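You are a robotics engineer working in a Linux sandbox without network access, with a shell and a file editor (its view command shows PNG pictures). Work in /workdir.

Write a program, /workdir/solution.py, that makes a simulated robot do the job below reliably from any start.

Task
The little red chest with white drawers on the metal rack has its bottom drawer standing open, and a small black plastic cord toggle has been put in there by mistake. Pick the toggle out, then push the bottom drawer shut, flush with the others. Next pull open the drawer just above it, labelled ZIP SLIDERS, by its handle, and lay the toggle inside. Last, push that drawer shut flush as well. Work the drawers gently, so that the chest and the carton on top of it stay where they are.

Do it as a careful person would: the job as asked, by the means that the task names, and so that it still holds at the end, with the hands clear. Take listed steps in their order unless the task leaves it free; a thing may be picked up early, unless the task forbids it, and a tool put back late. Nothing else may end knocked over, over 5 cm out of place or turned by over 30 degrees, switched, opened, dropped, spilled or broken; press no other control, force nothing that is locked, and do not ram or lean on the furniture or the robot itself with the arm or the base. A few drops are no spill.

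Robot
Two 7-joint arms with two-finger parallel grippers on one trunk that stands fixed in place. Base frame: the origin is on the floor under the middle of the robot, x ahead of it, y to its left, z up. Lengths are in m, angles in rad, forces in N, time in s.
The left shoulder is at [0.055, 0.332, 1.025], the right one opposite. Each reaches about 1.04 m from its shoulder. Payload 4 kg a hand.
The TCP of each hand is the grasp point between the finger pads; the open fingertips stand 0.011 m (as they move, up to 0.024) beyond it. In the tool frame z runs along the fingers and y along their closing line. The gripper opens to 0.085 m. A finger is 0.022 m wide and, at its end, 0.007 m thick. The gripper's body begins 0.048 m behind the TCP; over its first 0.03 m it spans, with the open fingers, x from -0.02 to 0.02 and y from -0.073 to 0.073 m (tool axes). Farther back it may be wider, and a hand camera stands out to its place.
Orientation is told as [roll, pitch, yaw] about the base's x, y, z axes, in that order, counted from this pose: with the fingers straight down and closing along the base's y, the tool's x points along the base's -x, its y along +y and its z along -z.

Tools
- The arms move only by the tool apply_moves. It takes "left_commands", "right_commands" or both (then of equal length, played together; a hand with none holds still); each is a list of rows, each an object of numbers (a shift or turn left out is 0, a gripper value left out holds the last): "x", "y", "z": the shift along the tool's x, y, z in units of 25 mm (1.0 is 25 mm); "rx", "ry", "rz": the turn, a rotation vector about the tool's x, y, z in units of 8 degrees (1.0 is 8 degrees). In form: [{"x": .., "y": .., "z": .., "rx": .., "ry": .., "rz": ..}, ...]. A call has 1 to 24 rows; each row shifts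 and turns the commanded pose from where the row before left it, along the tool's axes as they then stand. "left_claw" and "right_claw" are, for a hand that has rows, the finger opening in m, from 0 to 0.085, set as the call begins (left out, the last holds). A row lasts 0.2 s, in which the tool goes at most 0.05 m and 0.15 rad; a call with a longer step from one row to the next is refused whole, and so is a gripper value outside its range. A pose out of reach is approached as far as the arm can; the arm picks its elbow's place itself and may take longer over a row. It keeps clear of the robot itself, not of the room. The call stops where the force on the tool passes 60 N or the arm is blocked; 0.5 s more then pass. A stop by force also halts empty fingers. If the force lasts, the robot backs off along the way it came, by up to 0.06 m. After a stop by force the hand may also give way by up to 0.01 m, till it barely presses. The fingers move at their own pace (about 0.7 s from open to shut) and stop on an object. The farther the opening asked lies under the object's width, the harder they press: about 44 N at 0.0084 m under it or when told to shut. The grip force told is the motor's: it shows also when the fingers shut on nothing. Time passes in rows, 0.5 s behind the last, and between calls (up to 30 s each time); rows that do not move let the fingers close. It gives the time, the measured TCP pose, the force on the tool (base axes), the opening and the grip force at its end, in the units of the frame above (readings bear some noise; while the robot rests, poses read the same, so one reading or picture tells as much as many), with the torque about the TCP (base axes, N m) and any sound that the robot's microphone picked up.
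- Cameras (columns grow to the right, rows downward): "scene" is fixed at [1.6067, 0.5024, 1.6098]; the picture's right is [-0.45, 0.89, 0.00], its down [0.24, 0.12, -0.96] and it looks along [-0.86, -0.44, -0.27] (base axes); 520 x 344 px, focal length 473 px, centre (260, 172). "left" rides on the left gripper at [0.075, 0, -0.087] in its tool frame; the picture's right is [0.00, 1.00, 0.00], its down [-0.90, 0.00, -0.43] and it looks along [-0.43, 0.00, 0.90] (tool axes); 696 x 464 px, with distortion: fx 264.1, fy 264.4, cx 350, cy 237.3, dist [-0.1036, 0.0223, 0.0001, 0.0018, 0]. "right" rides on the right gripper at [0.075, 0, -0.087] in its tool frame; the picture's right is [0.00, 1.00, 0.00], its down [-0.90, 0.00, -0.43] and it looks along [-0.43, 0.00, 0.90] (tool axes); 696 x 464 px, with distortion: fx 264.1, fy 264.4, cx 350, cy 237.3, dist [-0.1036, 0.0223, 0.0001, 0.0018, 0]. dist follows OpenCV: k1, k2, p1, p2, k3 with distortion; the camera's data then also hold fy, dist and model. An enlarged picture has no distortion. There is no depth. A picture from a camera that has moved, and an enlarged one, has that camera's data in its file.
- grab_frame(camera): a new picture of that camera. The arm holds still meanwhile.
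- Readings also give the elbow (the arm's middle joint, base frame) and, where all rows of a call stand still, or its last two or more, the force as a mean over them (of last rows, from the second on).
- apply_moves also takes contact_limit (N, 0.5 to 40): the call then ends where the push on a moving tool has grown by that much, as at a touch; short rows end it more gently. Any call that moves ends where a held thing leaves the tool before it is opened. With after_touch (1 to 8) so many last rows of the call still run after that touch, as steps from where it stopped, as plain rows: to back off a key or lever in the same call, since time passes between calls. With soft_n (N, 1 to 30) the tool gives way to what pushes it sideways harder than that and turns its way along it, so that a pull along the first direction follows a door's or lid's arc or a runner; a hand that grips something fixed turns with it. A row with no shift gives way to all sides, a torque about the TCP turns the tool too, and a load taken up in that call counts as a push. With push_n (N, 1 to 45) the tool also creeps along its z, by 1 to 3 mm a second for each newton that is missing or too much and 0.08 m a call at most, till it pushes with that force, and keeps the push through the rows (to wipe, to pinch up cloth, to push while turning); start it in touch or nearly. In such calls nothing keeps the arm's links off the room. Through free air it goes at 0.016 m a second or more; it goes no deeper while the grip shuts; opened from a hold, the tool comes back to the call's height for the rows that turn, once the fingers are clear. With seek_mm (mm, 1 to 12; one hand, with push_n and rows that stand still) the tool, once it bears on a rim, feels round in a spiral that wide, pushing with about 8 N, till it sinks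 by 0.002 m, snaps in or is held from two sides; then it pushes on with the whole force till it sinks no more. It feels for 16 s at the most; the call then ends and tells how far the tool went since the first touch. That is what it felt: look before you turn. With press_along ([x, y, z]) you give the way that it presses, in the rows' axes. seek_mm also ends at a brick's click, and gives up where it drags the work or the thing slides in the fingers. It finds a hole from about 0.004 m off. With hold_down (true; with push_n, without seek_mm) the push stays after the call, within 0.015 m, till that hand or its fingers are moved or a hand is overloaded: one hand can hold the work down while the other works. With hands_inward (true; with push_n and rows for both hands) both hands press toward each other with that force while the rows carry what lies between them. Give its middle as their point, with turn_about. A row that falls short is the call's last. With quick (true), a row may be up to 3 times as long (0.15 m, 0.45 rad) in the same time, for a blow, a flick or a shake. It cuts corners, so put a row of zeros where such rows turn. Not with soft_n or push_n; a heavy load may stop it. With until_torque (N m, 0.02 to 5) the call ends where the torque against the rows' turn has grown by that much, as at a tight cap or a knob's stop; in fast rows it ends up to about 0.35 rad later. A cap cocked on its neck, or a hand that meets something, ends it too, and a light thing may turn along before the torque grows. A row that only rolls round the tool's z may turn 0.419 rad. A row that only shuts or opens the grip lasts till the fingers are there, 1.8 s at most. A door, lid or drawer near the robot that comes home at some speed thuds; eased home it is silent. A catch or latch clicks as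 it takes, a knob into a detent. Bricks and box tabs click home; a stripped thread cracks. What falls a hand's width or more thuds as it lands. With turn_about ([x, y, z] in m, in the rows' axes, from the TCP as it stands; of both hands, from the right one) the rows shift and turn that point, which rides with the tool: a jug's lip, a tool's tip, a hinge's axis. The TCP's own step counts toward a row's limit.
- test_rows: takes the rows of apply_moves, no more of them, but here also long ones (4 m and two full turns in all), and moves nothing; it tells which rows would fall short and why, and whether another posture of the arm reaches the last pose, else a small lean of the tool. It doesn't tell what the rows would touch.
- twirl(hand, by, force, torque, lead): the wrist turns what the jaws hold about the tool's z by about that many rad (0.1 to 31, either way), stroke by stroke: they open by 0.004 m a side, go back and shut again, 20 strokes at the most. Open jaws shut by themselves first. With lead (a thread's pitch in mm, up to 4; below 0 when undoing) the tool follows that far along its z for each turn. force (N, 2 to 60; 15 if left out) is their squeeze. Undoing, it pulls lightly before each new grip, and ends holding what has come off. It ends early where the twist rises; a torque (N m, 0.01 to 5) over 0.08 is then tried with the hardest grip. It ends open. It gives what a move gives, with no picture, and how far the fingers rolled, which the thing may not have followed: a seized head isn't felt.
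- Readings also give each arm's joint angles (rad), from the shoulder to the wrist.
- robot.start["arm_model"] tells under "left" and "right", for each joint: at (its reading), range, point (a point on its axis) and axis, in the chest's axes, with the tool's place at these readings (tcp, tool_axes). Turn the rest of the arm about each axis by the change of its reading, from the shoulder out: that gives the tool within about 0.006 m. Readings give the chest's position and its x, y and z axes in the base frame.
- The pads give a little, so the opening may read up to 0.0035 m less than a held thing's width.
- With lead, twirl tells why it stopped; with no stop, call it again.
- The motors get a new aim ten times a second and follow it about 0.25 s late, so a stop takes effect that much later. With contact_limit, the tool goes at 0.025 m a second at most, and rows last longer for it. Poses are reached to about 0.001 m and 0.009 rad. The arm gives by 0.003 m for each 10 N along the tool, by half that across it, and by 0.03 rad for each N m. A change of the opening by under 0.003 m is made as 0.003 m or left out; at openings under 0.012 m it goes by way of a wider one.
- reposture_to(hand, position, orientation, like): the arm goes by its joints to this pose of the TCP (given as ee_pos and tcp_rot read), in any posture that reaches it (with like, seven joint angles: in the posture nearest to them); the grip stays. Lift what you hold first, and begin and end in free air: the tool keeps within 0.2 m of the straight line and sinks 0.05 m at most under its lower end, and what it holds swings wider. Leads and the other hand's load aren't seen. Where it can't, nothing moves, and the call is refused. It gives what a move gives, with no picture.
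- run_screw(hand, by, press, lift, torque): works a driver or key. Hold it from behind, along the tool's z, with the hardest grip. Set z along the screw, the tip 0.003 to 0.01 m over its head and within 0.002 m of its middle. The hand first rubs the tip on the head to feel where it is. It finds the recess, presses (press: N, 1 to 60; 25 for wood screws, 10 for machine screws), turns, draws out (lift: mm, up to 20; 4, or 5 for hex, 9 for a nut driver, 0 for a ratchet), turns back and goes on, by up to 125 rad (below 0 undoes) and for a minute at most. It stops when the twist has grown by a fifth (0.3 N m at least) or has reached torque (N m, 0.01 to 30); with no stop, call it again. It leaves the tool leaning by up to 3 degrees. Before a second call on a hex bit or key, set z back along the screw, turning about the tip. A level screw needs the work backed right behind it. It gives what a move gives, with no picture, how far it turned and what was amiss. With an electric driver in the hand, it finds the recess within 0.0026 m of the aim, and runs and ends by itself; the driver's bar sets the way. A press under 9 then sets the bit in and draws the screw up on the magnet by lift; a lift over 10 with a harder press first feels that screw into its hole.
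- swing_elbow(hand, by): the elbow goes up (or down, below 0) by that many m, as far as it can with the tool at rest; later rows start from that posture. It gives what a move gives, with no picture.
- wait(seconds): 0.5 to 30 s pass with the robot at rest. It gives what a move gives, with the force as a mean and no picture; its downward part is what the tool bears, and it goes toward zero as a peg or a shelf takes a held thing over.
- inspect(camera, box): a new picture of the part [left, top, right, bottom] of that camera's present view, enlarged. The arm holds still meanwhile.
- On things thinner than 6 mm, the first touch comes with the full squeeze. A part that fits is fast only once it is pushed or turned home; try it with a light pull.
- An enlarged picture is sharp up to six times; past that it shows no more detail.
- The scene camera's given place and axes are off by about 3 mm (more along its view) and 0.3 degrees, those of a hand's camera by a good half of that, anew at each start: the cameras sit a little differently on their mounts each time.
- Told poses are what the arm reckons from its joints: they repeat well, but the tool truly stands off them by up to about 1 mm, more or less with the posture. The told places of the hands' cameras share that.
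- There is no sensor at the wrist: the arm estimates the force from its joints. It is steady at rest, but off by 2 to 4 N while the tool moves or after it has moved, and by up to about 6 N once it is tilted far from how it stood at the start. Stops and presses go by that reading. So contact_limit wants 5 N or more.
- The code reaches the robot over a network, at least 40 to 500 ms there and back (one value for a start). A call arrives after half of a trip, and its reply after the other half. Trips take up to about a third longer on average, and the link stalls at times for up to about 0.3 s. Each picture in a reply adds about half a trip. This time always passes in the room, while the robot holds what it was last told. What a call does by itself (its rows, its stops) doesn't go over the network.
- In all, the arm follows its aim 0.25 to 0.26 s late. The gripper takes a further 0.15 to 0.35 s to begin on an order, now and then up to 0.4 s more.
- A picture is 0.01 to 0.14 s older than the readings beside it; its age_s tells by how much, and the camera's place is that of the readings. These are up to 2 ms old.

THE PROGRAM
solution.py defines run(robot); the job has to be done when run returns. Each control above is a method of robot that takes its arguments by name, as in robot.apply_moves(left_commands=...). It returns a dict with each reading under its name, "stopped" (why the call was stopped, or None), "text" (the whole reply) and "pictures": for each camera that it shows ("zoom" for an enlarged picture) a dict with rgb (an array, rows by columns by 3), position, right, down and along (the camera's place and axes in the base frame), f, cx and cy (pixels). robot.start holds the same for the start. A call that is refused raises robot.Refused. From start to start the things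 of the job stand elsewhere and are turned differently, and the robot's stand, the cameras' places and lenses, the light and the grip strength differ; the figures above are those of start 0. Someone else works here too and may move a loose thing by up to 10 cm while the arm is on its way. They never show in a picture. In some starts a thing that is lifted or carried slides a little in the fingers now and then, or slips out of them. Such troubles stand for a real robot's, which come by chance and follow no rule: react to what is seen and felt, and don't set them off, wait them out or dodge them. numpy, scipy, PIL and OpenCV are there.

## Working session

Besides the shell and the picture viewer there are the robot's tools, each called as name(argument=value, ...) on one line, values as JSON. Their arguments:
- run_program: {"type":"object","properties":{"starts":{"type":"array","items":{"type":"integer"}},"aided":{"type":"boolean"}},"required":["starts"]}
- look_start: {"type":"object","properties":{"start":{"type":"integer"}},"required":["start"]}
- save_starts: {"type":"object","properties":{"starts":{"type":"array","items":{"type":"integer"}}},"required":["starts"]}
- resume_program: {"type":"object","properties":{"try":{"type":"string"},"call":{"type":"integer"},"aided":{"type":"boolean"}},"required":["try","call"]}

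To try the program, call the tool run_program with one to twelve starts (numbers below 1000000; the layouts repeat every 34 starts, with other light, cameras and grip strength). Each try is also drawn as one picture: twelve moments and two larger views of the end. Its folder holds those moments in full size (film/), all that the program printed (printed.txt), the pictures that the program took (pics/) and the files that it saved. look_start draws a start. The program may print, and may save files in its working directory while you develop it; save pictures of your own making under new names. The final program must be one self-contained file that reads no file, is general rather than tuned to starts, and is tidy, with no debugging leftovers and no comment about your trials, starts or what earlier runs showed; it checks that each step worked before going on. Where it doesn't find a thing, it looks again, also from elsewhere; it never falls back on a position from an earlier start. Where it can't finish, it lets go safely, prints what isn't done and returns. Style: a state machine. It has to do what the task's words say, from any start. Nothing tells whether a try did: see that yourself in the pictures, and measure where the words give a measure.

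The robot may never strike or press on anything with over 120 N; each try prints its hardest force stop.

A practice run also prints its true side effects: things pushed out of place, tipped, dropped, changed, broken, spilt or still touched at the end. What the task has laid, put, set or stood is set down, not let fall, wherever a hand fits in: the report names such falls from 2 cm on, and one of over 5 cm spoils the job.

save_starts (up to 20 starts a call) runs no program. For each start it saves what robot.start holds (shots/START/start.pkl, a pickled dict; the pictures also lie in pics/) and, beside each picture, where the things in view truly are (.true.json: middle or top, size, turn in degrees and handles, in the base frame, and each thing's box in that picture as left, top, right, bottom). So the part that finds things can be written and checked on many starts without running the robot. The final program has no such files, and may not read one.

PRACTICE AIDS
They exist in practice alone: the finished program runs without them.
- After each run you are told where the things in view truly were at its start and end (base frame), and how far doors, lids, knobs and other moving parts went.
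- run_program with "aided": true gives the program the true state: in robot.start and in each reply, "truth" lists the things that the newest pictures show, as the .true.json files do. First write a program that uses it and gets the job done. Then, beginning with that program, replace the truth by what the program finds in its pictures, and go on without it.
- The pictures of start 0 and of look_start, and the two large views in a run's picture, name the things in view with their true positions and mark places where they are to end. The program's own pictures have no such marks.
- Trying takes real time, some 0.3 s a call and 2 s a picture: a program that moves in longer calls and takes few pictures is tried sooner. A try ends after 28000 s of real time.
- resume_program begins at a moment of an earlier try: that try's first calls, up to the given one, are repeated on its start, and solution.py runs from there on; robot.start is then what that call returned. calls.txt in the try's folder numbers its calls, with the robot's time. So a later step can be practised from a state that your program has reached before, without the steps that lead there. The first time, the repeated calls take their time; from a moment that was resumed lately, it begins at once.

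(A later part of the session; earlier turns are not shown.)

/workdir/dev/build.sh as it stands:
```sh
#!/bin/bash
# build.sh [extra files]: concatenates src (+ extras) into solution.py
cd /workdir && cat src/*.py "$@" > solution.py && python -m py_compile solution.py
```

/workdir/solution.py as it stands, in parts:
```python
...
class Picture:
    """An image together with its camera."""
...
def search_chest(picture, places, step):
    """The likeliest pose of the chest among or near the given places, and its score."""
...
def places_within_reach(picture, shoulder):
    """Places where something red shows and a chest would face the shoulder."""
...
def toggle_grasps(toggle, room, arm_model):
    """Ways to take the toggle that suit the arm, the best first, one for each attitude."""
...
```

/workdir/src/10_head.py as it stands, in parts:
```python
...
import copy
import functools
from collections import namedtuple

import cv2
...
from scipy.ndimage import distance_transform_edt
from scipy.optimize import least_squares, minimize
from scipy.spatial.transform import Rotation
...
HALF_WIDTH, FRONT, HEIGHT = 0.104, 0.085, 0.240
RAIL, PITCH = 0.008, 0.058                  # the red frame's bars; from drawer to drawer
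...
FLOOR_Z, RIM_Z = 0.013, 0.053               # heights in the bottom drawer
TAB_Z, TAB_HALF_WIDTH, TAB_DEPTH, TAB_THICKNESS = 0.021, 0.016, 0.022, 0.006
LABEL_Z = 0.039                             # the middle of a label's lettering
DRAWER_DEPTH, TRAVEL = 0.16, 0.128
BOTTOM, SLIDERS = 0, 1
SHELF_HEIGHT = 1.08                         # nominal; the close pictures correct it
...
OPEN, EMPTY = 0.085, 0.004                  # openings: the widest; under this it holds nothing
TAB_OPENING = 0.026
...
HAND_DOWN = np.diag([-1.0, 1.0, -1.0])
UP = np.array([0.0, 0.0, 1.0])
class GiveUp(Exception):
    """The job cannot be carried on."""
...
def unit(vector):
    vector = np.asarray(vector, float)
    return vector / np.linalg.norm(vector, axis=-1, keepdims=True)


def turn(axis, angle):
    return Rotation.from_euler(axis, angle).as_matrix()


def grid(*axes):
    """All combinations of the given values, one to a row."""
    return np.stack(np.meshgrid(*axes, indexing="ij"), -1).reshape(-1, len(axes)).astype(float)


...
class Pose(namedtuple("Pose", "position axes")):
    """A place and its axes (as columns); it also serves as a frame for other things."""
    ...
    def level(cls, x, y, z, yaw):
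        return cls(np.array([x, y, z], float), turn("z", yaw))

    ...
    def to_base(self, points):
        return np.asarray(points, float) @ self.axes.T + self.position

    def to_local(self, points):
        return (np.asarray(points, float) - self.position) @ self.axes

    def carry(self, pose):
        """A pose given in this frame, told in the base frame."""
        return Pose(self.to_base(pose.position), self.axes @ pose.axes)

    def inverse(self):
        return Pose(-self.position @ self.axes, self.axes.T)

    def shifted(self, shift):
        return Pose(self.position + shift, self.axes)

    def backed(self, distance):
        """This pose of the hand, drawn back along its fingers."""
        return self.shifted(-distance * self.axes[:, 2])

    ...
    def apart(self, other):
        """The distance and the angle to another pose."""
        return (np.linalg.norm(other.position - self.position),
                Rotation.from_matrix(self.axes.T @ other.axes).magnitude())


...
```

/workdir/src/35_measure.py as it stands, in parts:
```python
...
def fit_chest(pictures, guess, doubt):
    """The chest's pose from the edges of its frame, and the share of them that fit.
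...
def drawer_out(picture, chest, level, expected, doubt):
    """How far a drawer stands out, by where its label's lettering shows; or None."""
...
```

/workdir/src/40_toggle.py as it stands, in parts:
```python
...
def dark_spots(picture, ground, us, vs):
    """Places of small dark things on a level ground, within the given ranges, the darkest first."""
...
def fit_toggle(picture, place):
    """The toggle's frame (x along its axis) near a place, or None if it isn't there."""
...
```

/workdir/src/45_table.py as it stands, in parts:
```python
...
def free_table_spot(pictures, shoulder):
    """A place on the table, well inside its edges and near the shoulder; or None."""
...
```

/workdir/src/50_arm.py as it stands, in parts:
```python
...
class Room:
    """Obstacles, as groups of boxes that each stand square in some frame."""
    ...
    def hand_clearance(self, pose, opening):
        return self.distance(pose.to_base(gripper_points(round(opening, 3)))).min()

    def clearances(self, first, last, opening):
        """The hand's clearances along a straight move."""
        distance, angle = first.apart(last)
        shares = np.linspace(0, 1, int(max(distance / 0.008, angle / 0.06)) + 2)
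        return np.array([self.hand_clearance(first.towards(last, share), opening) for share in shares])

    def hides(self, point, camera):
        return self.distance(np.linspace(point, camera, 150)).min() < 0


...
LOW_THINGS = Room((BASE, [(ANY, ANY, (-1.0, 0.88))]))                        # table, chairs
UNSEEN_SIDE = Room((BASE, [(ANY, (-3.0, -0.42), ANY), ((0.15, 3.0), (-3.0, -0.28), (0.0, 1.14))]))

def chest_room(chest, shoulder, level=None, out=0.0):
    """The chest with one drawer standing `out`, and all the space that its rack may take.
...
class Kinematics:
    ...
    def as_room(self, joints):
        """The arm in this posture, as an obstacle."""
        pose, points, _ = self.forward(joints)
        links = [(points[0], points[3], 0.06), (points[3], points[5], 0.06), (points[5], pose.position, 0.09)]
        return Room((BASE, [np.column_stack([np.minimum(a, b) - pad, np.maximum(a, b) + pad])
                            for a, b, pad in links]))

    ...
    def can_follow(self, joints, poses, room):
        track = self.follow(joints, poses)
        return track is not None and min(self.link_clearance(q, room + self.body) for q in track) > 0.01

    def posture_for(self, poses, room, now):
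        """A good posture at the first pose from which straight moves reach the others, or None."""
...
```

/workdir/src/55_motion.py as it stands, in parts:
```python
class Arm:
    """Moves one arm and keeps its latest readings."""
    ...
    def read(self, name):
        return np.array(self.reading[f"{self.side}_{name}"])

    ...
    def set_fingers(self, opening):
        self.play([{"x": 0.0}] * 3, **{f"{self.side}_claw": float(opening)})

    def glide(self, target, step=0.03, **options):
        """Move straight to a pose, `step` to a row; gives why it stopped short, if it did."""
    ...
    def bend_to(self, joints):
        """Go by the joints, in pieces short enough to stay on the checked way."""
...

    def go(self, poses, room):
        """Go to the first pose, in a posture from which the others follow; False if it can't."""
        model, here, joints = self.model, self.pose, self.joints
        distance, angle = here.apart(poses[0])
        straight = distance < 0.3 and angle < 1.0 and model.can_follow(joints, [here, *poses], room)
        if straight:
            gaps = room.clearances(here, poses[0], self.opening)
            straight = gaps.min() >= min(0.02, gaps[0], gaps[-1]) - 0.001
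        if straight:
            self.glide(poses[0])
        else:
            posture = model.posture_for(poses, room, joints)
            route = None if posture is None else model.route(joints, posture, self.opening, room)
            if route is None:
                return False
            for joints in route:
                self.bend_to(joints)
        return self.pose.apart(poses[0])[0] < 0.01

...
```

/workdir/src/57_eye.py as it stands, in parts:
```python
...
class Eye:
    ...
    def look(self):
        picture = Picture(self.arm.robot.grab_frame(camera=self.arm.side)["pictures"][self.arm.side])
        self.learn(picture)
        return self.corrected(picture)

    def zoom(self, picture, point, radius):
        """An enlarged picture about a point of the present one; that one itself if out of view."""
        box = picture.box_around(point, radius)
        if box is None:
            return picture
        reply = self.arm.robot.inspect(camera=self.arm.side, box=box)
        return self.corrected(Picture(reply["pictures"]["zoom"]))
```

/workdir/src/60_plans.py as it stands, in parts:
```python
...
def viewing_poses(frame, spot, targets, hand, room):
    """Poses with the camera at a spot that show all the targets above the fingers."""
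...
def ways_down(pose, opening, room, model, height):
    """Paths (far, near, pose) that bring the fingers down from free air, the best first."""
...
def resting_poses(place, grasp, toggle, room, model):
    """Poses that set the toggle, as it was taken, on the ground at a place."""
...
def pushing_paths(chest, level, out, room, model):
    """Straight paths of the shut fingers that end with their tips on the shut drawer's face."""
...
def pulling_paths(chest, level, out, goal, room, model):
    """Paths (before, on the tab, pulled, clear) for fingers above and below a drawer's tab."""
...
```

```bash
cd /workdir && python - <<'E'
s=open('/workdir/src/55_motion.py').read()
a=s.index('    def go(self')
s=s[:a]+'''    def travel(self, posture, room):
        """Go to a posture through free air; False if there is no way."""
        route = None if posture is None else self.model.route(self.joints, posture, self.opening, room)
        for joints in route or []:
            self.bend_to(joints)
        return route is not None

    def enter(self, path, room):
        """Go to a path's first pose, in a posture from which the others follow; False if it can't."""
        here = self.pose
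        distance, angle = here.apart(path[0])
        if distance < 0.3 and angle < 1.0 and self.model.can_follow(self.joints, [here, *path], room):
            gaps = room.clearances(here, path[0], self.opening)
            if gaps.min() >= min(0.02, gaps[0], gaps[-1]) - 0.002:
                self.glide(path[0])
                if self.pose.apart(path[0])[0] < 0.004:
                    return True
        return self.travel(self.model.posture_for(path, room, self.joints), room)

    def enter_any(self, paths, room):
        """Enter the first of the paths that the arm can follow, and give it; or None."""
        return next((path for path in itertools.islice(paths, 12) if self.enter(path, room)), None)

    def swing(self, angle):
        """Swing the whole arm about the upright axis of its first joint."""
        self.bend_to(self.joints + np.eye(7)[0] * self.model.senses[0] * angle)
'''
open('/workdir/src/55_motion.py','w').write(s)
h=open('/workdir/src/10_head.py').read()
h=h.replace("import functools\n","import functools\nimport itertools\n").replace("least_squares, minimize","least_squares")
open('/workdir/src/10_head.py','w').write(h)
E
cat > src/70_job.py <<'E'


# ---------------------------------------------------------------- the job

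NAMES = {BOTTOM: "bottom drawer", SLIDERS: "ZIP SLIDERS drawer"}
DRAWER, TABLE = "drawer", "table"
PULLED = TRAVEL - 0.01
FLUSH = 0.0008


class Job:
    """The state machine.  Each state does one step, checks it and gives the next state."""

    def __init__(self, robot):
        self.hand, self.idle = Arm(robot, "right"), Arm(robot, "left")
        self.eye, self.idle_eye = Eye(self.hand), Eye(self.idle)
        self.start_pictures = [Picture(robot.start["pictures"][side]) for side in ("left", "right")]
        self.chest = None
        self.table = None                   # a level frame on the table's top, at the toggle's spot
        self.level, self.out = BOTTOM, TRAVEL       # the drawer in work, and how far it is out
        self.site = DRAWER                  # where the toggle was last
        self.toggle = self.grasp = None
        self.to_do = ["take the toggle out", "shut the bottom drawer", "open the ZIP SLIDERS drawer",
                      "lay the toggle in it", "shut the ZIP SLIDERS drawer"]

    # -- what the states share

    @property
    def room(self):
        if self.chest is None:
            return UNSEEN_SIDE
        table = Room((self.table, [((-0.6, 0.6), (-0.6, 0.3), (-1.0, -0.03))]))
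        return chest_room(self.chest, self.hand.model.shoulder, self.level, self.out) + table

    @property
    def ground(self):
        """A level frame on what the toggle lies on."""
        if self.site == TABLE:
            return self.table
        return self.chest.shifted((self.level * PITCH + FLOOR_Z) * UP)

    @property
    def holding(self):
        return self.grasp is not None and self.hand.opening > EMPTY

    def done(self, step):
        self.to_do = [other for other in self.to_do if other != step]

    def views(self, frame, spots, targets):
        """Pictures of the targets from one spot after another, as far as the arm gets there."""
        for spot in spots:
            if self.hand.enter_any(viewing_poses(frame, spot, targets, self.hand, self.room), self.room):
                yield self.eye.look()

    def measure_drawer(self, expected, doubt):
        """Look where the chest now stands and how far the drawer in work is out."""
        face, height = FRONT + expected, self.level * PITCH + LABEL_Z
        targets = [(-0.06, face, height - 0.02), (0.06, face, height - 0.02),
                   (-0.09, FRONT, 0.17), (0.09, FRONT, 0.17)]
        spots = [(u, face + v, height + z) for u, v, z in (
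            (-0.07, 0.2, 0.14), (-0.14, 0.2, 0.13), (0.03, 0.2, 0.14), (-0.1, 0.27, 0.17), (0.1, 0.22, 0.14))]
        for picture in self.views(self.chest, spots, targets):
            front = self.eye.zoom(picture, self.chest.to_base((0, FRONT, 0.1)), 0.11)
            chest, share = fit_chest([front], fit_chest([picture], self.chest, 0.012)[0], 0.002)
            if share < 0.5:
                continue
            self.chest = chest
            label = self.eye.zoom(picture, chest.to_base((0, face, height)), 0.035 + doubt)
            out = drawer_out(label, chest, self.level, expected, doubt)
            if out is None:
                out = drawer_out(picture, chest, self.level, TRAVEL / 2, TRAVEL / 2 + 0.003)
            if out is not None:
                self.out = out
                return
        raise GiveUp(f"cannot see how far the {NAMES[self.level]} is out")

    def spot_toggle(self):
        """Look for the toggle at the present site, from several sides; True if it is found."""
        ground = self.ground
        if self.site == TABLE:
            us = vs = (-0.2, 0.2)
            targets = grid([-0.1, 0.1], [-0.1, 0.1], [0.0])
            spots = [(0.0, 0.08, 0.3), (0.0, 0.16, 0.32), (0.12, 0.14, 0.36), (-0.1, 0.2, 0.4)]
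        else:
            face = FRONT + self.out
            us, vs = (-0.088, 0.089), (face - DRAWER_DEPTH, face - 0.007)
            targets = grid([-0.085, 0.085], [FRONT, face - 0.01], [0.0])
            spots = [(-0.02, face, 0.2), (-0.05, face + 0.03, 0.22), (0.03, face + 0.07, 0.15),
                     (-0.06, face + 0.07, 0.15), (0.05, face - 0.03, 0.2), (-0.06, face - 0.03, 0.2)]
        for picture in self.views(ground, spots, targets):
            places = [place for place in dark_spots(picture, ground, us, vs)
                      if not self.room.hides(place + 0.004 * UP, picture.camera.position)]
            for place in places[:3]:
                self.toggle = fit_toggle(self.eye.zoom(picture, place, 0.045), place)
                if self.toggle is not None:
                    return True
        return False

    def back_off(self, pose, opening):
        """Rise from low over the ground into free air."""
        room, model = self.room, self.hand.model
        for far, near, _ in ways_down(pose, opening, room, model, self.headroom):
            if model.can_follow(self.hand.joints, [pose, near, far], room):
                self.hand.glide(near, step=0.005)
                self.hand.glide(far, step=0.012)
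                return
        self.hand.glide(pose.backed(0.08), step=0.008, contact_limit=10)

    @property
    def headroom(self):
        return 0.11 if self.site == TABLE else 0.05

    def touch_table(self, pose):
        """Sink past a pose until the hand touches the table; gives how much higher that was."""
        self.hand.glide(pose.shifted(0.025 * UP), step=0.012)
        if not self.hand.glide(pose.shifted(-0.03 * UP), step=0.002, contact_limit=8):
            return None
        return self.hand.pose.position[2] - pose.position[2]

    # -- the states

    def find_table(self):
        pictures, shoulder = self.start_pictures, self.hand.model.shoulder
        spot = free_table_spot(pictures, shoulder)
        for angle in (0.3, -0.6, -0.3):
            if spot is None:
                self.idle.swing(angle)
                pictures.append(self.idle_eye.look())
                spot = free_table_spot(pictures, shoulder)
        if spot is None:
            raise GiveUp("no free place for the toggle was found")
        away = spot - shoulder
        self.table = Pose.level(*spot, np.arctan2(away[1], away[0]) + np.pi / 2)
        return self.make_room

    def make_room(self):
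        model = self.idle.model
        aside = Pose(model.shoulder + (0.1, 0.31, 0.2), turn("z", 1.25) @ HAND_DOWN)
        posture = model.posture_for([aside], WORK_SPACE, self.idle.joints)
        if not self.idle.travel(posture, self.hand.model.as_room(self.hand.joints)):
            raise GiveUp("the left arm finds no way aside")
        self.hand.model.body += model.as_room(self.idle.joints)
        self.hand.swing(0.55)
        return self.find_chest

    def find_chest(self):
        shoulder = self.hand.model.shoulder
        for x, y, bearing in ((0.39, 0.2, -85), (0.45, 0.22, -55), (0.42, 0.17, -120), (0.3, 0.2, -20)):
            frame = Pose.level(shoulder[0] + x, shoulder[1] + y, SHELF_HEIGHT, np.radians(bearing + 90))
            spots = [(0.0, 0.0, 0.26)]
            for picture in self.views(frame, spots, grid([-0.3, 0.3], [-0.4], [0.02, 0.28])):
                places = places_within_reach(picture, shoulder)
                if len(places):
                    guess, _ = search_chest(picture, places, 0.02)
                    front = self.eye.zoom(picture, guess.to_base((0, FRONT, HEIGHT / 2)), 0.17)
                    chest, share = fit_chest([front], guess, 0.015)
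                    if share > 0.5:
                        self.chest = chest
                        return self.look_at_chest
        raise GiveUp("the red chest was not found")

    def look_at_chest(self):
        self.measure_drawer(TRAVEL - 0.01, 0.015)
        return self.find_toggle

    def find_toggle(self):
        for self.site in (self.site, TABLE if self.site == DRAWER else DRAWER):
            self.hand.set_fingers(OPEN)
            if self.spot_toggle():
                return self.next_for_lying_toggle()
        raise GiveUp("the toggle is neither in the open drawer nor on the table")

    def next_for_lying_toggle(self):
        if self.level == BOTTOM and self.site == TABLE:
            self.done("take the toggle out")
            return self.shut_drawer
        if self.level == SLIDERS and self.site == DRAWER:
            self.done("lay the toggle in it")
            return self.shut_drawer
        return self.take_toggle

    def enter_grasp(self):
        """Choose a grasp and go to the start of its way down; gives both, or None."""
        room, model = self.room, self.hand.model
        for leans, firm_only in (((0,), True), ((-16, -8, 0, 8, 16), False)):
            grasps = toggle_grasps(self.toggle, room, model, range(0, 360, 10), leans)
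            for grasp in [grasp for grasp in grasps if grasp.firm or not firm_only][:40]:
                paths = ways_down(grasp.pose, grasp.opening, room, model, self.headroom)
                path = self.hand.enter_any(paths[:3], room)
                if path:
                    return grasp, path
        return None

    def take_toggle(self):
        self.hand.set_fingers(0.04)
        choice = self.enter_grasp()
        if choice is None:
            raise GiveUp("the fingers cannot get at the toggle")
        grasp, (_, near, pose) = choice
        self.hand.set_fingers(grasp.opening)
        picture = self.eye.look()
        place = self.toggle.position
        if not self.room.hides(place, picture.camera.position):
            again = fit_toggle(self.eye.zoom(picture, place, 0.045), place)
            if again is None or abs(again.axes[:, 0] @ self.toggle.axes[:, 1]) > 0.2:
                return self.find_toggle
            shift, self.toggle = again.position - place, again
            if self.room.hand_clearance(pose.shifted(shift), grasp.opening) > 0.002:
                near, pose = near.shifted(shift), pose.shifted(shift)
        if self.hand.glide(near, step=0.005, contact_limit=12):
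            self.back_off(self.hand.pose, grasp.opening)
            return self.find_toggle
        if self.site == TABLE:
            rise = self.touch_table(pose)
            if rise is not None:
                pose = pose.shifted((rise + 0.002) * UP)
                self.toggle = self.toggle.shifted((rise + 0.002) * UP)
        self.hand.glide(pose, step=0.003)
        self.hand.set_fingers(0.0)
        self.grasp = grasp._replace(pose=self.hand.pose)
        if not grasp.firm and self.site == DRAWER:
            return self.draw_toggle_in
        self.back_off(pose, grasp.opening)
        return self.lay_toggle if self.holding else self.lose_toggle

    def draw_toggle_in(self):
        """Draw the toggle from an awkward place toward the drawer's middle."""
        room, grasp = self.room, self.grasp
        start = grasp.pose.shifted(0.001 * UP)
        to_middle = (self.ground.to_base((0, (2 * FRONT + self.out) / 2, 0)) - self.toggle.position) * [1, 1, 0]
        shifts = to_middle + grid(np.arange(-0.05, 0.051, 0.005), np.arange(-0.05, 0.051, 0.005), [0])
        end = start
        for shift in sorted(shifts, key=lambda shift: np.linalg.norm(shift - to_middle)):
            goal = start.shifted(shift)
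            if room.hand_clearance(goal, grasp.opening) < 0.005:
                continue
            gaps = room.clearances(start, goal, self.hand.opening + 0.002)
            if (gaps.min() > min(gaps[0], 0.003) - 0.0005
                    and self.hand.model.can_follow(self.hand.joints, [start, goal, goal.backed(0.03)], room)):
                end = goal
                break
        self.hand.glide(start)
        self.hand.glide(end, step=0.004, contact_limit=12)
        self.hand.set_fingers(grasp.opening)
        self.grasp = None
        self.back_off(self.hand.pose, grasp.opening)
        return self.look_at_chest

    def lose_toggle(self):
        self.grasp = None
        return self.find_toggle

    def lay_toggle(self):
        """Carry the toggle to the table, or to the ZIP SLIDERS drawer once that is open."""
        self.site = TABLE if self.level == BOTTOM else DRAWER
        room, model, opening = self.room, self.hand.model, self.grasp.opening
        place = self.ground.to_base((0, 0, 0) if self.site == TABLE else (0, FRONT + self.out / 2, 0))
        paths = (path for pose in resting_poses(place, self.grasp, self.toggle, room, model)
                 for path in ways_down(pose, opening, room, model, self.headroom)[:2])
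        path = self.hand.enter_any(paths, room)
        if path is None:
            raise GiveUp(f"the arm finds no way to the {self.site}")
        if not self.holding:
            return self.lose_toggle
        _, near, pose = path
        if self.site == TABLE:
            rise = self.touch_table(pose)
            if rise is None:
                raise GiveUp("the table was not felt where it showed")
            self.table = self.table.shifted(rise * UP)
        else:
            self.hand.glide(near, step=0.005, contact_limit=10)
            self.hand.glide(pose.shifted(0.0015 * UP), step=0.002, contact_limit=7)
        self.hand.set_fingers(opening)
        self.grasp = None
        self.back_off(self.hand.pose, opening)
        return self.find_toggle

    def shut_drawer(self):
        self.hand.set_fingers(0.0)
        self.measure_drawer(self.out, 0.012)
        outward = self.chest.axes[:, 1]
        path = self.hand.enter_any(
            pushing_paths(self.chest, self.level, self.out, self.room_when(0.0), self.hand.model), self.room)
        if path is None:
            raise GiveUp(f"the arm finds no way to push the {NAMES[self.level]}")
        touch = path[1].shifted(self.out * outward)     # where the fingertips meet the drawer
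        for _ in range(6):
            gap = self.out
            if gap < FLUSH:
                break
            stroke = gap - 0.005 if gap > 0.009 else gap + 0.0007
            if not self.hand.enter([touch.shifted(0.025 * outward), touch.shifted(-stroke * outward)], self.room):
                raise GiveUp(f"the arm finds no way to push the {NAMES[self.level]}")
            self.hand.glide(touch.shifted(0.003 * outward), step=0.005)
            self.hand.glide(touch.shifted(-stroke * outward), step=0.005 if stroke > 0.01 else 0.001,
                            contact_limit=15)
            touch = touch.shifted((self.hand.pose.position - touch.position) @ outward * outward)
            self.hand.glide(touch.shifted(0.04 * outward), step=0.015)
            self.measure_drawer(max(gap - stroke, 0.0), 0.008)
            if 0.6 * gap < self.out < 0.002:
                break
        if self.out > 0.002:
            raise GiveUp(f"the {NAMES[self.level]} stays {1000 * self.out:.0f} mm open")
        self.done(f"shut the {NAMES[self.level]}")
        if self.level == SLIDERS:
            return None
        self.level, self.out = SLIDERS, 0.0
        return self.open_drawer

    def room_when(self, out):
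        return chest_room(self.chest, self.hand.model.shoulder, self.level, out)

    def open_drawer(self):
        self.hand.set_fingers(TAB_OPENING)
        paths = pulling_paths(self.chest, self.level, self.out, PULLED, self.room, self.hand.model)
        path = self.hand.enter_any(paths, self.room)
        if path is None:
            raise GiveUp("the arm finds no way to the handle")
        before, grip, pulled, clear = path
        self.hand.glide(grip, step=0.005, contact_limit=10)
        self.hand.set_fingers(0.0)
        has_tab = 0.002 < self.hand.opening < TAB_THICKNESS + 0.003
        if has_tab:
            self.hand.glide(pulled, step=0.005, contact_limit=15)
        self.hand.set_fingers(TAB_OPENING)
        self.hand.glide(clear if has_tab else before, step=0.012)
        self.out = PULLED if has_tab else self.out
        self.measure_drawer(self.out, 0.012)
        if self.out < PULLED - 0.012:
            return self.open_drawer
        self.done("open the ZIP SLIDERS drawer")
        return self.find_toggle

    def let_go(self):
        pass


def run(robot):
    job = Job(robot)
    state, visits = job.find_table, Counter()
    try:
        while state is not None:
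            visits[state.__name__] += 1
            if visits[state.__name__] > 14:
                raise GiveUp(f"no headway in the step {state.__name__}")
            state = state()
        print("Done: the toggle lies in the ZIP SLIDERS drawer, and both drawers are shut.")
    except (GiveUp, robot.Refused) as reason:
        job.let_go()
        print(f"Stopped: {reason}. Not done: {'; '.join(job.to_do)}.")
E
sed -i 's/^from collections import namedtuple/from collections import Counter, namedtuple/' src/10_head.py
sed -i 's/^UNSEEN_SIDE = /WORK_SPACE = Room((BASE, [((0.15, 3.0), (-3.0, 0.36), ANY)]))                  # of the right arm\nUNSEEN_SIDE = /' src/50_arm.py
cat > dev/debug.py <<'E'


# ======== practice only
import time as _time, traceback as _tb
_run=run
def run(robot):
    np.set_printoptions(precision=4,suppress=True,linewidth=200)
    G=globals(); S={'T':{}, 'calls':0,'job':None}
    def upd(r):
        for t in r.get('truth') or []: S['T'][t['name']]=t
    upd(robot.start)
    def tchest():
        d=S['T'].get('zip ends drawer')
        if d is None: return None
        ax=unit(d['axis']); c=np.array(d['centre'])-ax*(d['now']+0.006); c[2]=1.08
        return Pose(c,np.c_[[ax[1],-ax[0],0],ax,UP])
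    mm=lambda v:np.round(1000*np.asarray(v,float),1).tolist()
    class R:
        Refused=robot.Refused; start=robot.start
        def __getattr__(s,n):
            def f(**k):
                r=getattr(robot,n)(**k); S['calls']+=1; upd(r)
                if r.get('stopped'): print('    stop#%d'%S['calls'],str(r['stopped'])[:90],r.get('right_ft_force'))
                for l in r['text'].splitlines():
                    if 'heard' in l: print('    #%d'%S['calls'],l[:80])
                return r
            return f
    def wrap(o,name,after):
        f=G[name] if o is None else getattr(o,name)
        def g(*a,**k):
            r=f(*a,**k); after(r,*a,**k); return r
        g.__name__=name
        if o is None: G[name]=g
        else: setattr(o,name,g)
    def state(name):
        f=getattr(Job,name)
        def g(self):
            S['job']=self; t0=_time.process_time()
            print('%s #%d t=%.0f'%(name,S['calls'],self.hand.reading['t']))
            return f(self)
        g.__name__=name; setattr(Job,name,g)
    for n in STATES: state(n)
    def cerr(c):
        t=tchest()
        return '' if t is None else 'err %s yaw %.2f'%(mm(t.to_local(c.position)),np.degrees(t.inverse().carry(c).yaw))
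    wrap(None,'search_chest',lambda r,*a:print('  search %.2f'%r[1],cerr(r[0])))
    wrap(None,'fit_chest',lambda r,p,g,d:(d!=0.012 or r[1]<0.5) and print('  chest share %.2f'%r[1],cerr(r[0]) or (mm(r[0].position),round(np.degrees(r[0].yaw),2))))
    def dout(r,p,c,l,e,d):
        t=S['T'].get(['zip teeth drawer','zip sliders drawer'][l],{}).get('now')
        print('  out',None if r is None else mm(r),'true',t,'' if d<0.02 else 'wide')
    wrap(None,'drawer_out',dout)
    def tog(r,p,place):
        j=S['job']; t=S['T'].get('cord toggle')
        if r is None: print('  toggle none at',mm(j.ground.to_local(place)),'true',t and mm(j.ground.to_local(t['centre'])))
        else: print('  toggle',mm(j.ground.to_local(r.position)[:2]),'%.0f'%(np.degrees(r.yaw-j.ground.yaw)%180),*(('err',mm(j.ground.axes.T@(r.position-t['centre'])),'%.0f'%((np.degrees(r.yaw)-t['yaw'])%180-90),'tilt',t['tilt']) if t else ()))
    wrap(None,'fit_toggle',tog)
    def grasp(r,j):
        if r:
            g=r[0]; z=j.ground.axes.T@g.pose.axes[:,2]
            print('  grasp tilt %.0f az %.0f lean %.0f camz %.1f open %.3f firm %d gap %.1f'%(np.degrees(np.arccos(-z[2])),np.degrees(np.arctan2(z[0],-z[1])),np.degrees(g.pose.axes[2,1]),g.pose.axes[2,0],g.opening,g.firm,1000*j.room.hand_clearance(g.pose,g.opening)),j.hand.joints.round(1),'eye',mm(j.eye.shift))
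    wrap(Job,'enter_grasp',grasp)
    wrap(Job,'touch_table',lambda r,j,p:print('  touch',r and mm(r),'table z %.4f'%j.table.position[2]))
    wrap(Arm,'set_fingers',lambda r,a,o:o==0 and print('  shut to',mm(a.opening)))
    def gl(r,a,t,*x,**k):
        d,an=a.pose.apart(t)
        if not r and (d>0.003 or an>0.03): print('    short#%d'%S['calls'],mm(d),round(an,3),a.joints.round(2))
    wrap(Arm,'glide',gl)
    _run(R())
    print('cpu %.0f'%_time.process_time())
STATES=['find_table','make_room','find_chest','look_at_chest','find_toggle','take_toggle','draw_toggle_in','lose_toggle','lay_toggle','shut_drawer','open_drawer']
E
dev/build.sh dev/debug.py; wc -l solution.py
```

```text
1427 solution.py
```

run_program(starts=[0], aided=true)

```text
start 0: the program ran to its end; ended at 140 s after 64 calls; force stops 0; side effects: none; picture: runs/009_start0/film.png
truly, at the start (base frame, m): cord toggle middle [0.582, -0.387, 1.099], turned -134.0 degrees; zip teeth drawer middle [0.613, -0.404, 1.102], slid to 0.12 (shut 0.0, open 0.128); zip sliders drawer middle [0.613, -0.524, 1.16], slid to 0.0 (shut 0.0, open 0.128); pattern block middle [0.31, -0.595, 1.19], turned -180.0 degrees; cut bundle middle [0.13, -0.505, 1.125], turned -95.0 degrees; cut bundle middle [0.13, -0.505, 1.095], turned -90.0 degrees; zip pullers drawer middle [0.613, -0.524, 1.276], slid to 0.0 (shut 0.0, open 0.128); zip ends drawer middle [0.613, -0.524, 1.218], slid to 0.0 (shut 0.0, open 0.128); sealed carton middle [0.603, -0.53, 1.37], turned -180.0 degrees; little chest middle [0.613, -0.53, 1.2], turned -180.0 degrees; bag of cords middle [0.511, -0.558, 1.61], turned -180.0 degrees
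truly, at the end (base frame, m): zip teeth drawer middle [0.613, -0.404, 1.102], slid to 0.12 (shut 0.0, open 0.128); zip sliders drawer middle [0.613, -0.524, 1.16], slid to 0.0 (shut 0.0, open 0.128); zip ends drawer middle [0.613, -0.524, 1.218], slid to 0.0 (shut 0.0, open 0.128); little chest middle [0.613, -0.53, 1.2], turned -180.0 degrees; zip pullers drawer middle [0.613, -0.524, 1.276], slid to 0.0 (shut 0.0, open 0.128); sealed carton middle [0.603, -0.53, 1.37], turned -180.0 degrees
truly, parts that move: zip teeth drawer slides from 0 (shut) to 128 (open) mm: 120 at the start, 120 to 120 on the way, 120 at the end; zip sliders drawer slides from 0 (shut) to 128 (open) mm: 0 at the start, 0 to 0 on the way, 0 at the end; zip pullers drawer slides from 0 (shut) to 128 (open) mm: 0 at the start, 0 to 0 on the way, 0 at the end; zip ends drawer slides from 0 (shut) to 128 (open) mm: 0 at the start, 0 to 0 on the way, 0 at the end
find_table #0 t=0
make_room #0 t=0
find_chest #3 t=8
  search 3.33 err [-0.5, 1.5, 0.0] yaw -0.09
  chest share 0.74 err [0.5, -1.1, -0.9] yaw 0.16
look_at_chest #12 t=29
  chest share 0.61 err [1.3, -2.5, -1.4] yaw 0.86
  out 120.2 true 0.12 
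find_toggle #16 t=34
  toggle none at [88.0, 64.2, 6.0] true [-30.1, 146.0, 7.4]
  toggle [-29.6, 146.7] 135 err [0.6, 0.7, -1.4] 0 tilt 0
take_toggle #21 t=42
  grasp tilt 10 az 35 lean 0 camz -0.2 open 0.032 firm 1 gap 7.9 [ 0.2  0.4  0.4  0.9 -0.   1.7  2.3] eye [0.0, -0.8, 3.3]
  toggle [-28.5, 145.3] 136 err [1.6, -0.7, -1.4] 0 tilt 0
  shut to 12.1
lay_toggle #38 t=84
    stop#43 stopped in row 15 (right hand): the force on the tool changed by as much as was asked; the [0.1, 1.1, 0.2]
  touch 5.3 table z 0.7500
find_toggle #46 t=107
  toggle none at [-130.0, 199.0, 6.0] true [2.4, 1.9, 7.7]
  toggle none at [164.0, 199.0, 6.0] true [2.4, 1.9, 7.7]
  toggle [1.9, 2.0] 55 err [-0.5, 0.2, -1.7] 0 tilt 0
shut_drawer #56 t=121
  shut to 0.0
  chest share 0.57 err [1.1, -2.2, -2.2] yaw 0.98
  out 120.3 true 0.12 
Stopped: the arm finds no way to push the bottom drawer. Not done: shut the bottom drawer; open the ZIP SLIDERS drawer; lay the toggle in it; shut the ZIP SLIDERS drawer.
cpu 6
```

```bash
cd /workdir; ls; wc -l src/*; cat dev/build.sh; cat dev/debug.py; cat src/10_head.py src/20_pic.py
```

```text
__pycache__
dev
pics
runs
shots
solution.py
src
start0
  130 src/10_head.py
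   62 src/20_pic.py
   54 src/25_edges.py
   72 src/30_chest.py
   70 src/35_measure.py
   53 src/40_toggle.py
   30 src/45_table.py
  254 src/50_arm.py
   86 src/55_motion.py
   53 src/57_eye.py
  142 src/60_plans.py
  351 src/70_job.py
 1357 total
#!/bin/bash
# build.sh [extra files]: concatenates src (+ extras) into solution.py
cd /workdir && cat src/*.py "$@" > solution.py && python -m py_compile solution.py


# ======== practice only
import time as _time, traceback as _tb
_run=run
def run(robot):
    np.set_printoptions(precision=4,suppress=True,linewidth=200)
    G=globals(); S={'T':{}, 'calls':0,'job':None}
    def upd(r):
        for t in r.get('truth') or []: S['T'][t['name']]=t
    upd(robot.start)
    def tchest():
        d=S['T'].get('zip ends drawer')
        if d is None: return None
        ax=unit(d['axis']); c=np.array(d['centre'])-ax*(d['now']+0.006); c[2]=1.08
        return Pose(c,np.c_[[ax[1],-ax[0],0],ax,UP])
    mm=lambda v:np.round(1000*np.asarray(v,float),1).tolist()
    class R:
        Refused=robot.Refused; start=robot.start
        def __getattr__(s,n):
            def f(**k):
                r=getattr(robot,n)(**k); S['calls']+=1; upd(r)
                if r.get('stopped'): print('    stop#%d'%S['calls'],str(r['stopped'])[:90],r.get('right_ft_force'))
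                for l in r['text'].splitlines():
                    if 'heard' in l: print('    #%d'%S['calls'],l[:80])
                return r
            return f
    def wrap(o,name,after):
        f=G[name] if o is None else getattr(o,name)
        def g(*a,**k):
            r=f(*a,**k); after(r,*a,**k); return r
        g.__name__=name
        if o is None: G[name]=g
        else: setattr(o,name,g)
    def state(name):
        f=getattr(Job,name)
        def g(self):
            S['job']=self; t0=_time.process_time()
            print('%s #%d t=%.0f'%(name,S['calls'],self.hand.reading['t']))
            return f(self)
        g.__name__=name; setattr(Job,name,g)
    for n in STATES: state(n)
    def cerr(c):
        t=tchest()
        return '' if t is None else 'err %s yaw %.2f'%(mm(t.to_local(c.position)),np.degrees(t.inverse().carry(c).yaw))
    wrap(None,'search_chest',lambda r,*a:print('  search %.2f'%r[1],cerr(r[0])))
    wrap(None,'fit_chest',lambda r,p,g,d:(d!=0.012 or r[1]<0.5) and print('  chest share %.2f'%r[1],cerr(r[0]) or (mm(r[0].position),round(np.degrees(r[0].yaw),2))))
    def dout(r,p,c,l,e,d):
        t=S['T'].get(['zip teeth drawer','zip sliders drawer'][l],{}).get('now')
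        print('  out',None if r is None else mm(r),'true',t,'' if d<0.02 else 'wide')
    wrap(None,'drawer_out',dout)
    def tog(r,p,place):
        j=S['job']; t=S['T'].get('cord toggle')
        if r is None: print('  toggle none at',mm(j.ground.to_local(place)),'true',t and mm(j.ground.to_local(t['centre'])))
        else: print('  toggle',mm(j.ground.to_local(r.position)[:2]),'%.0f'%(np.degrees(r.yaw-j.ground.yaw)%180),*(('err',mm(j.ground.axes.T@(r.position-t['centre'])),'%.0f'%((np.degrees(r.yaw)-t['yaw'])%180-90),'tilt',t['tilt']) if t else ()))
    wrap(None,'fit_toggle',tog)
    def grasp(r,j):
        if r:
            g=r[0]; z=j.ground.axes.T@g.pose.axes[:,2]
            print('  grasp tilt %.0f az %.0f lean %.0f camz %.1f open %.3f firm %d gap %.1f'%(np.degrees(np.arccos(-z[2])),np.degrees(np.arctan2(z[0],-z[1])),np.degrees(g.pose.axes[2,1]),g.pose.axes[2,0],g.opening,g.firm,1000*j.room.hand_clearance(g.pose,g.opening)),j.hand.joints.round(1),'eye',mm(j.eye.shift))
    wrap(Job,'enter_grasp',grasp)
    wrap(Job,'touch_table',lambda r,j,p:print('  touch',r and mm(r),'table z %.4f'%j.table.position[2]))
    wrap(Arm,'set_fingers',lambda r,a,o:o==0 and print('  shut to',mm(a.opening)))
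    def gl(r,a,t,*x,**k):
        d,an=a.pose.apart(t)
        if not r and (d>0.003 or an>0.03): print('    short#%d'%S['calls'],mm(d),round(an,3),a.joints.round(2))
    wrap(Arm,'glide',gl)
    _run(R())
    print('cpu %.0f'%_time.process_time())
STATES=['find_table','make_room','find_chest','look_at_chest','find_toggle','take_toggle','draw_toggle_in','lose_toggle','lay_toggle','shut_drawer','open_drawer']
"""Move the cord toggle from the open bottom drawer of the red chest to the drawer above it.

The right hand does the work.  It needs empty fingers for the handle, so the toggle
rests on the wooden table while the drawers are changed over.  The chest slides under
less force than the arm can feel, so every push and pull is measured in pictures.

Chest frame: the origin is the middle of the chest's foot, u runs along its front,
v out of its front, z up.  Lengths are in m, angles in rad unless they say degrees.
"""
import copy
import functools
import itertools
from collections import Counter, namedtuple

import cv2
import numpy as np
from scipy.ndimage import distance_transform_edt
from scipy.optimize import least_squares
from scipy.spatial.transform import Rotation

# The chest and its drawers.
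HALF_WIDTH, FRONT, HEIGHT = 0.104, 0.085, 0.240
RAIL, PITCH = 0.008, 0.058                  # the red frame's bars; from drawer to drawer
INNER_HALF_WIDTH, WALL = 0.092, 0.003
FLOOR_Z, RIM_Z = 0.013, 0.053               # heights in the bottom drawer
TAB_Z, TAB_HALF_WIDTH, TAB_DEPTH, TAB_THICKNESS = 0.021, 0.016, 0.022, 0.006
LABEL_Z = 0.039                             # the middle of a label's lettering
DRAWER_DEPTH, TRAVEL = 0.16, 0.128
BOTTOM, SLIDERS = 0, 1
SHELF_HEIGHT = 1.08                         # nominal; the close pictures correct it
TABLE_HEIGHT = 0.75                         # nominal; a touch corrects it

# The toggle is a small, slightly tapered barrel.
TOGGLE_RADIUS, TOGGLE_LENGTH = 0.006, 0.022
TOGGLE_PROFILE = ((-0.011, 0.0046), (-0.0098, 0.0058), (0.0098, 0.0045), (0.011, 0.0033))  # x, radius

# The gripper.
OPEN, EMPTY = 0.085, 0.004                  # openings: the widest; under this it holds nothing
TAB_OPENING = 0.026
PAD_HALF_WIDTH, PAD_THICKNESS, PAD_LENGTH = 0.011, 0.007, 0.0375
HAND_DOWN = np.diag([-1.0, 1.0, -1.0])
UP = np.array([0.0, 0.0, 1.0])


class GiveUp(Exception):
    """The job cannot be carried on."""


# ---------------------------------------------------------------- geometry

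def unit(vector):
    vector = np.asarray(vector, float)
    return vector / np.linalg.norm(vector, axis=-1, keepdims=True)


def turn(axis, angle):
    return Rotation.from_euler(axis, angle).as_matrix()


def grid(*axes):
    """All combinations of the given values, one to a row."""
    return np.stack(np.meshgrid(*axes, indexing="ij"), -1).reshape(-1, len(axes)).astype(float)


def outline(corners, spacing):
    """Points along the line through the given corners."""
    corners = np.asarray(corners, float)
    return np.vstack([np.linspace(a, b, int(np.linalg.norm(b - a) / spacing) + 2)
                      for a, b in zip(corners, corners[1:])])


class Pose(namedtuple("Pose", "position axes")):
    """A place and its axes (as columns); it also serves as a frame for other things."""

    @classmethod
    def level(cls, x, y, z, yaw):
        return cls(np.array([x, y, z], float), turn("z", yaw))

    @property
    def yaw(self):
        return np.arctan2(self.axes[1, 0], self.axes[0, 0])

    def to_base(self, points):
        return np.asarray(points, float) @ self.axes.T + self.position

    def to_local(self, points):
        return (np.asarray(points, float) - self.position) @ self.axes

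    def carry(self, pose):
        """A pose given in this frame, told in the base frame."""
        return Pose(self.to_base(pose.position), self.axes @ pose.axes)

    def inverse(self):
        return Pose(-self.position @ self.axes, self.axes.T)

    def shifted(self, shift):
        return Pose(self.position + shift, self.axes)

    def backed(self, distance):
        """This pose of the hand, drawn back along its fingers."""
        return self.shifted(-distance * self.axes[:, 2])

    def towards(self, other, share):
        spin = Rotation.from_matrix(self.axes.T @ other.axes).as_rotvec()
        return Pose(self.position + share * (other.position - self.position),
                    self.axes @ Rotation.from_rotvec(share * spin).as_matrix())

    def apart(self, other):
        """The distance and the angle to another pose."""
        return (np.linalg.norm(other.position - self.position),
                Rotation.from_matrix(self.axes.T @ other.axes).magnitude())


def hand_axes(tilt, yaw=0.0, roll=0.0, lean=0.0):
    """Tool axes from angles in degrees.

    The fingers rise by `tilt` from straight down toward -v, with the camera on top;
    `yaw` swings them toward +u, `roll` turns the hand about them, and `lean` tips
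    the closing line out of level.
    """
    upright = np.array([[0.0, -1.0, 0.0], [-1.0, 0.0, 0.0], [0.0, 0.0, -1.0]])
    angles = np.radians([yaw, tilt, lean, roll])
    return (turn("z", angles[0]) @ upright @ turn("y", angles[1])
            @ turn("x", angles[2]) @ turn("z", angles[3]))


def fingertip(opening):
    """How far the fingertips stand beyond the TCP; they swing on 57.5 mm links."""
    return np.sqrt(0.0575 ** 2 - (opening / 2 - 0.0055) ** 2) - 0.033


# ---------------------------------------------------------------- pictures

class Picture:
    """An image together with its camera."""

    def __init__(self, data):
        self.rgb = np.asarray(data["rgb"], np.float32)
        self.camera = Pose(np.array(data["position"]),
                           np.column_stack([data["right"], data["down"], data["along"]]))
        self.focal = np.array([data["f"], data.get("fy", data["f"])])
        self.centre = np.array([data["cx"], data["cy"]]) - 0.5
        self.distortion = data.get("dist", np.zeros(5))

    def project(self, points):
        """Pixels of base-frame points; NaN for those out of the lens's field."""
        local = self.camera.to_local(points)
        depth = np.where(local[..., 2] > 0.02, local[..., 2], np.nan)
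        x, y = local[..., 0] / depth, local[..., 1] / depth
        k1, k2, p1, p2, k3 = self.distortion
        r2 = x * x + y * y
        gain = np.where(r2 < 4.0, 1 + r2 * (k1 + r2 * (k2 + r2 * k3)), np.nan)
        bent = np.stack([x * gain + 2 * p1 * x * y + p2 * (r2 + 2 * x * x),
                         y * gain + 2 * p2 * x * y + p1 * (r2 + 2 * y * y)], -1)
        return bent * self.focal + self.centre

    def read(self, image, points):
        return sample(image, self.project(points))

    def box_around(self, point, radius):
        """The pixel box about a point, for an enlarged picture; None if out of view."""
        pixel = self.project(point)
        size = np.array(self.rgb.shape[1::-1])
        half = self.focal[0] * radius / np.linalg.norm(point - self.camera.position)
        half = np.minimum(half * size / size[1], size / 2 - 1)
        if not np.all((pixel > 0) & (pixel < size)):
            return None
        pixel = np.clip(pixel, half, size - half)
        return [int(v) for v in (*(pixel - half), *(pixel + half))]

    def darkness(self):
        """On a log scale, so that contrasts are alike in light and in shadow."""
        return -np.log(cv2.GaussianBlur(self.rgb.max(axis=2), (0, 0), 0.6) + 12)

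    def redness(self):
        """Near 1 on red, 0 on white, grey and black."""
        red, green, blue = cv2.split(self.rgb)
        return np.clip((red - np.maximum(green, blue)) / (red + 15), 0, 1)


def sample(image, pixels):
    """Values of a one-channel image between its pixels; NaN outside."""
    height, width = image.shape
    x, y = pixels[..., 0], pixels[..., 1]
    inside = (x >= 0) & (x < width - 1) & (y >= 0) & (y < height - 1)
    x, y = np.where(inside, x, 0), np.where(inside, y, 0)
    i, j = y.astype(int), x.astype(int)
    a, b = y - i, x - j
    value = ((1 - a) * ((1 - b) * image[i, j] + b * image[i, j + 1])
             + a * ((1 - b) * image[i + 1, j] + b * image[i + 1, j + 1]))
    return np.where(inside, value, np.nan)
```

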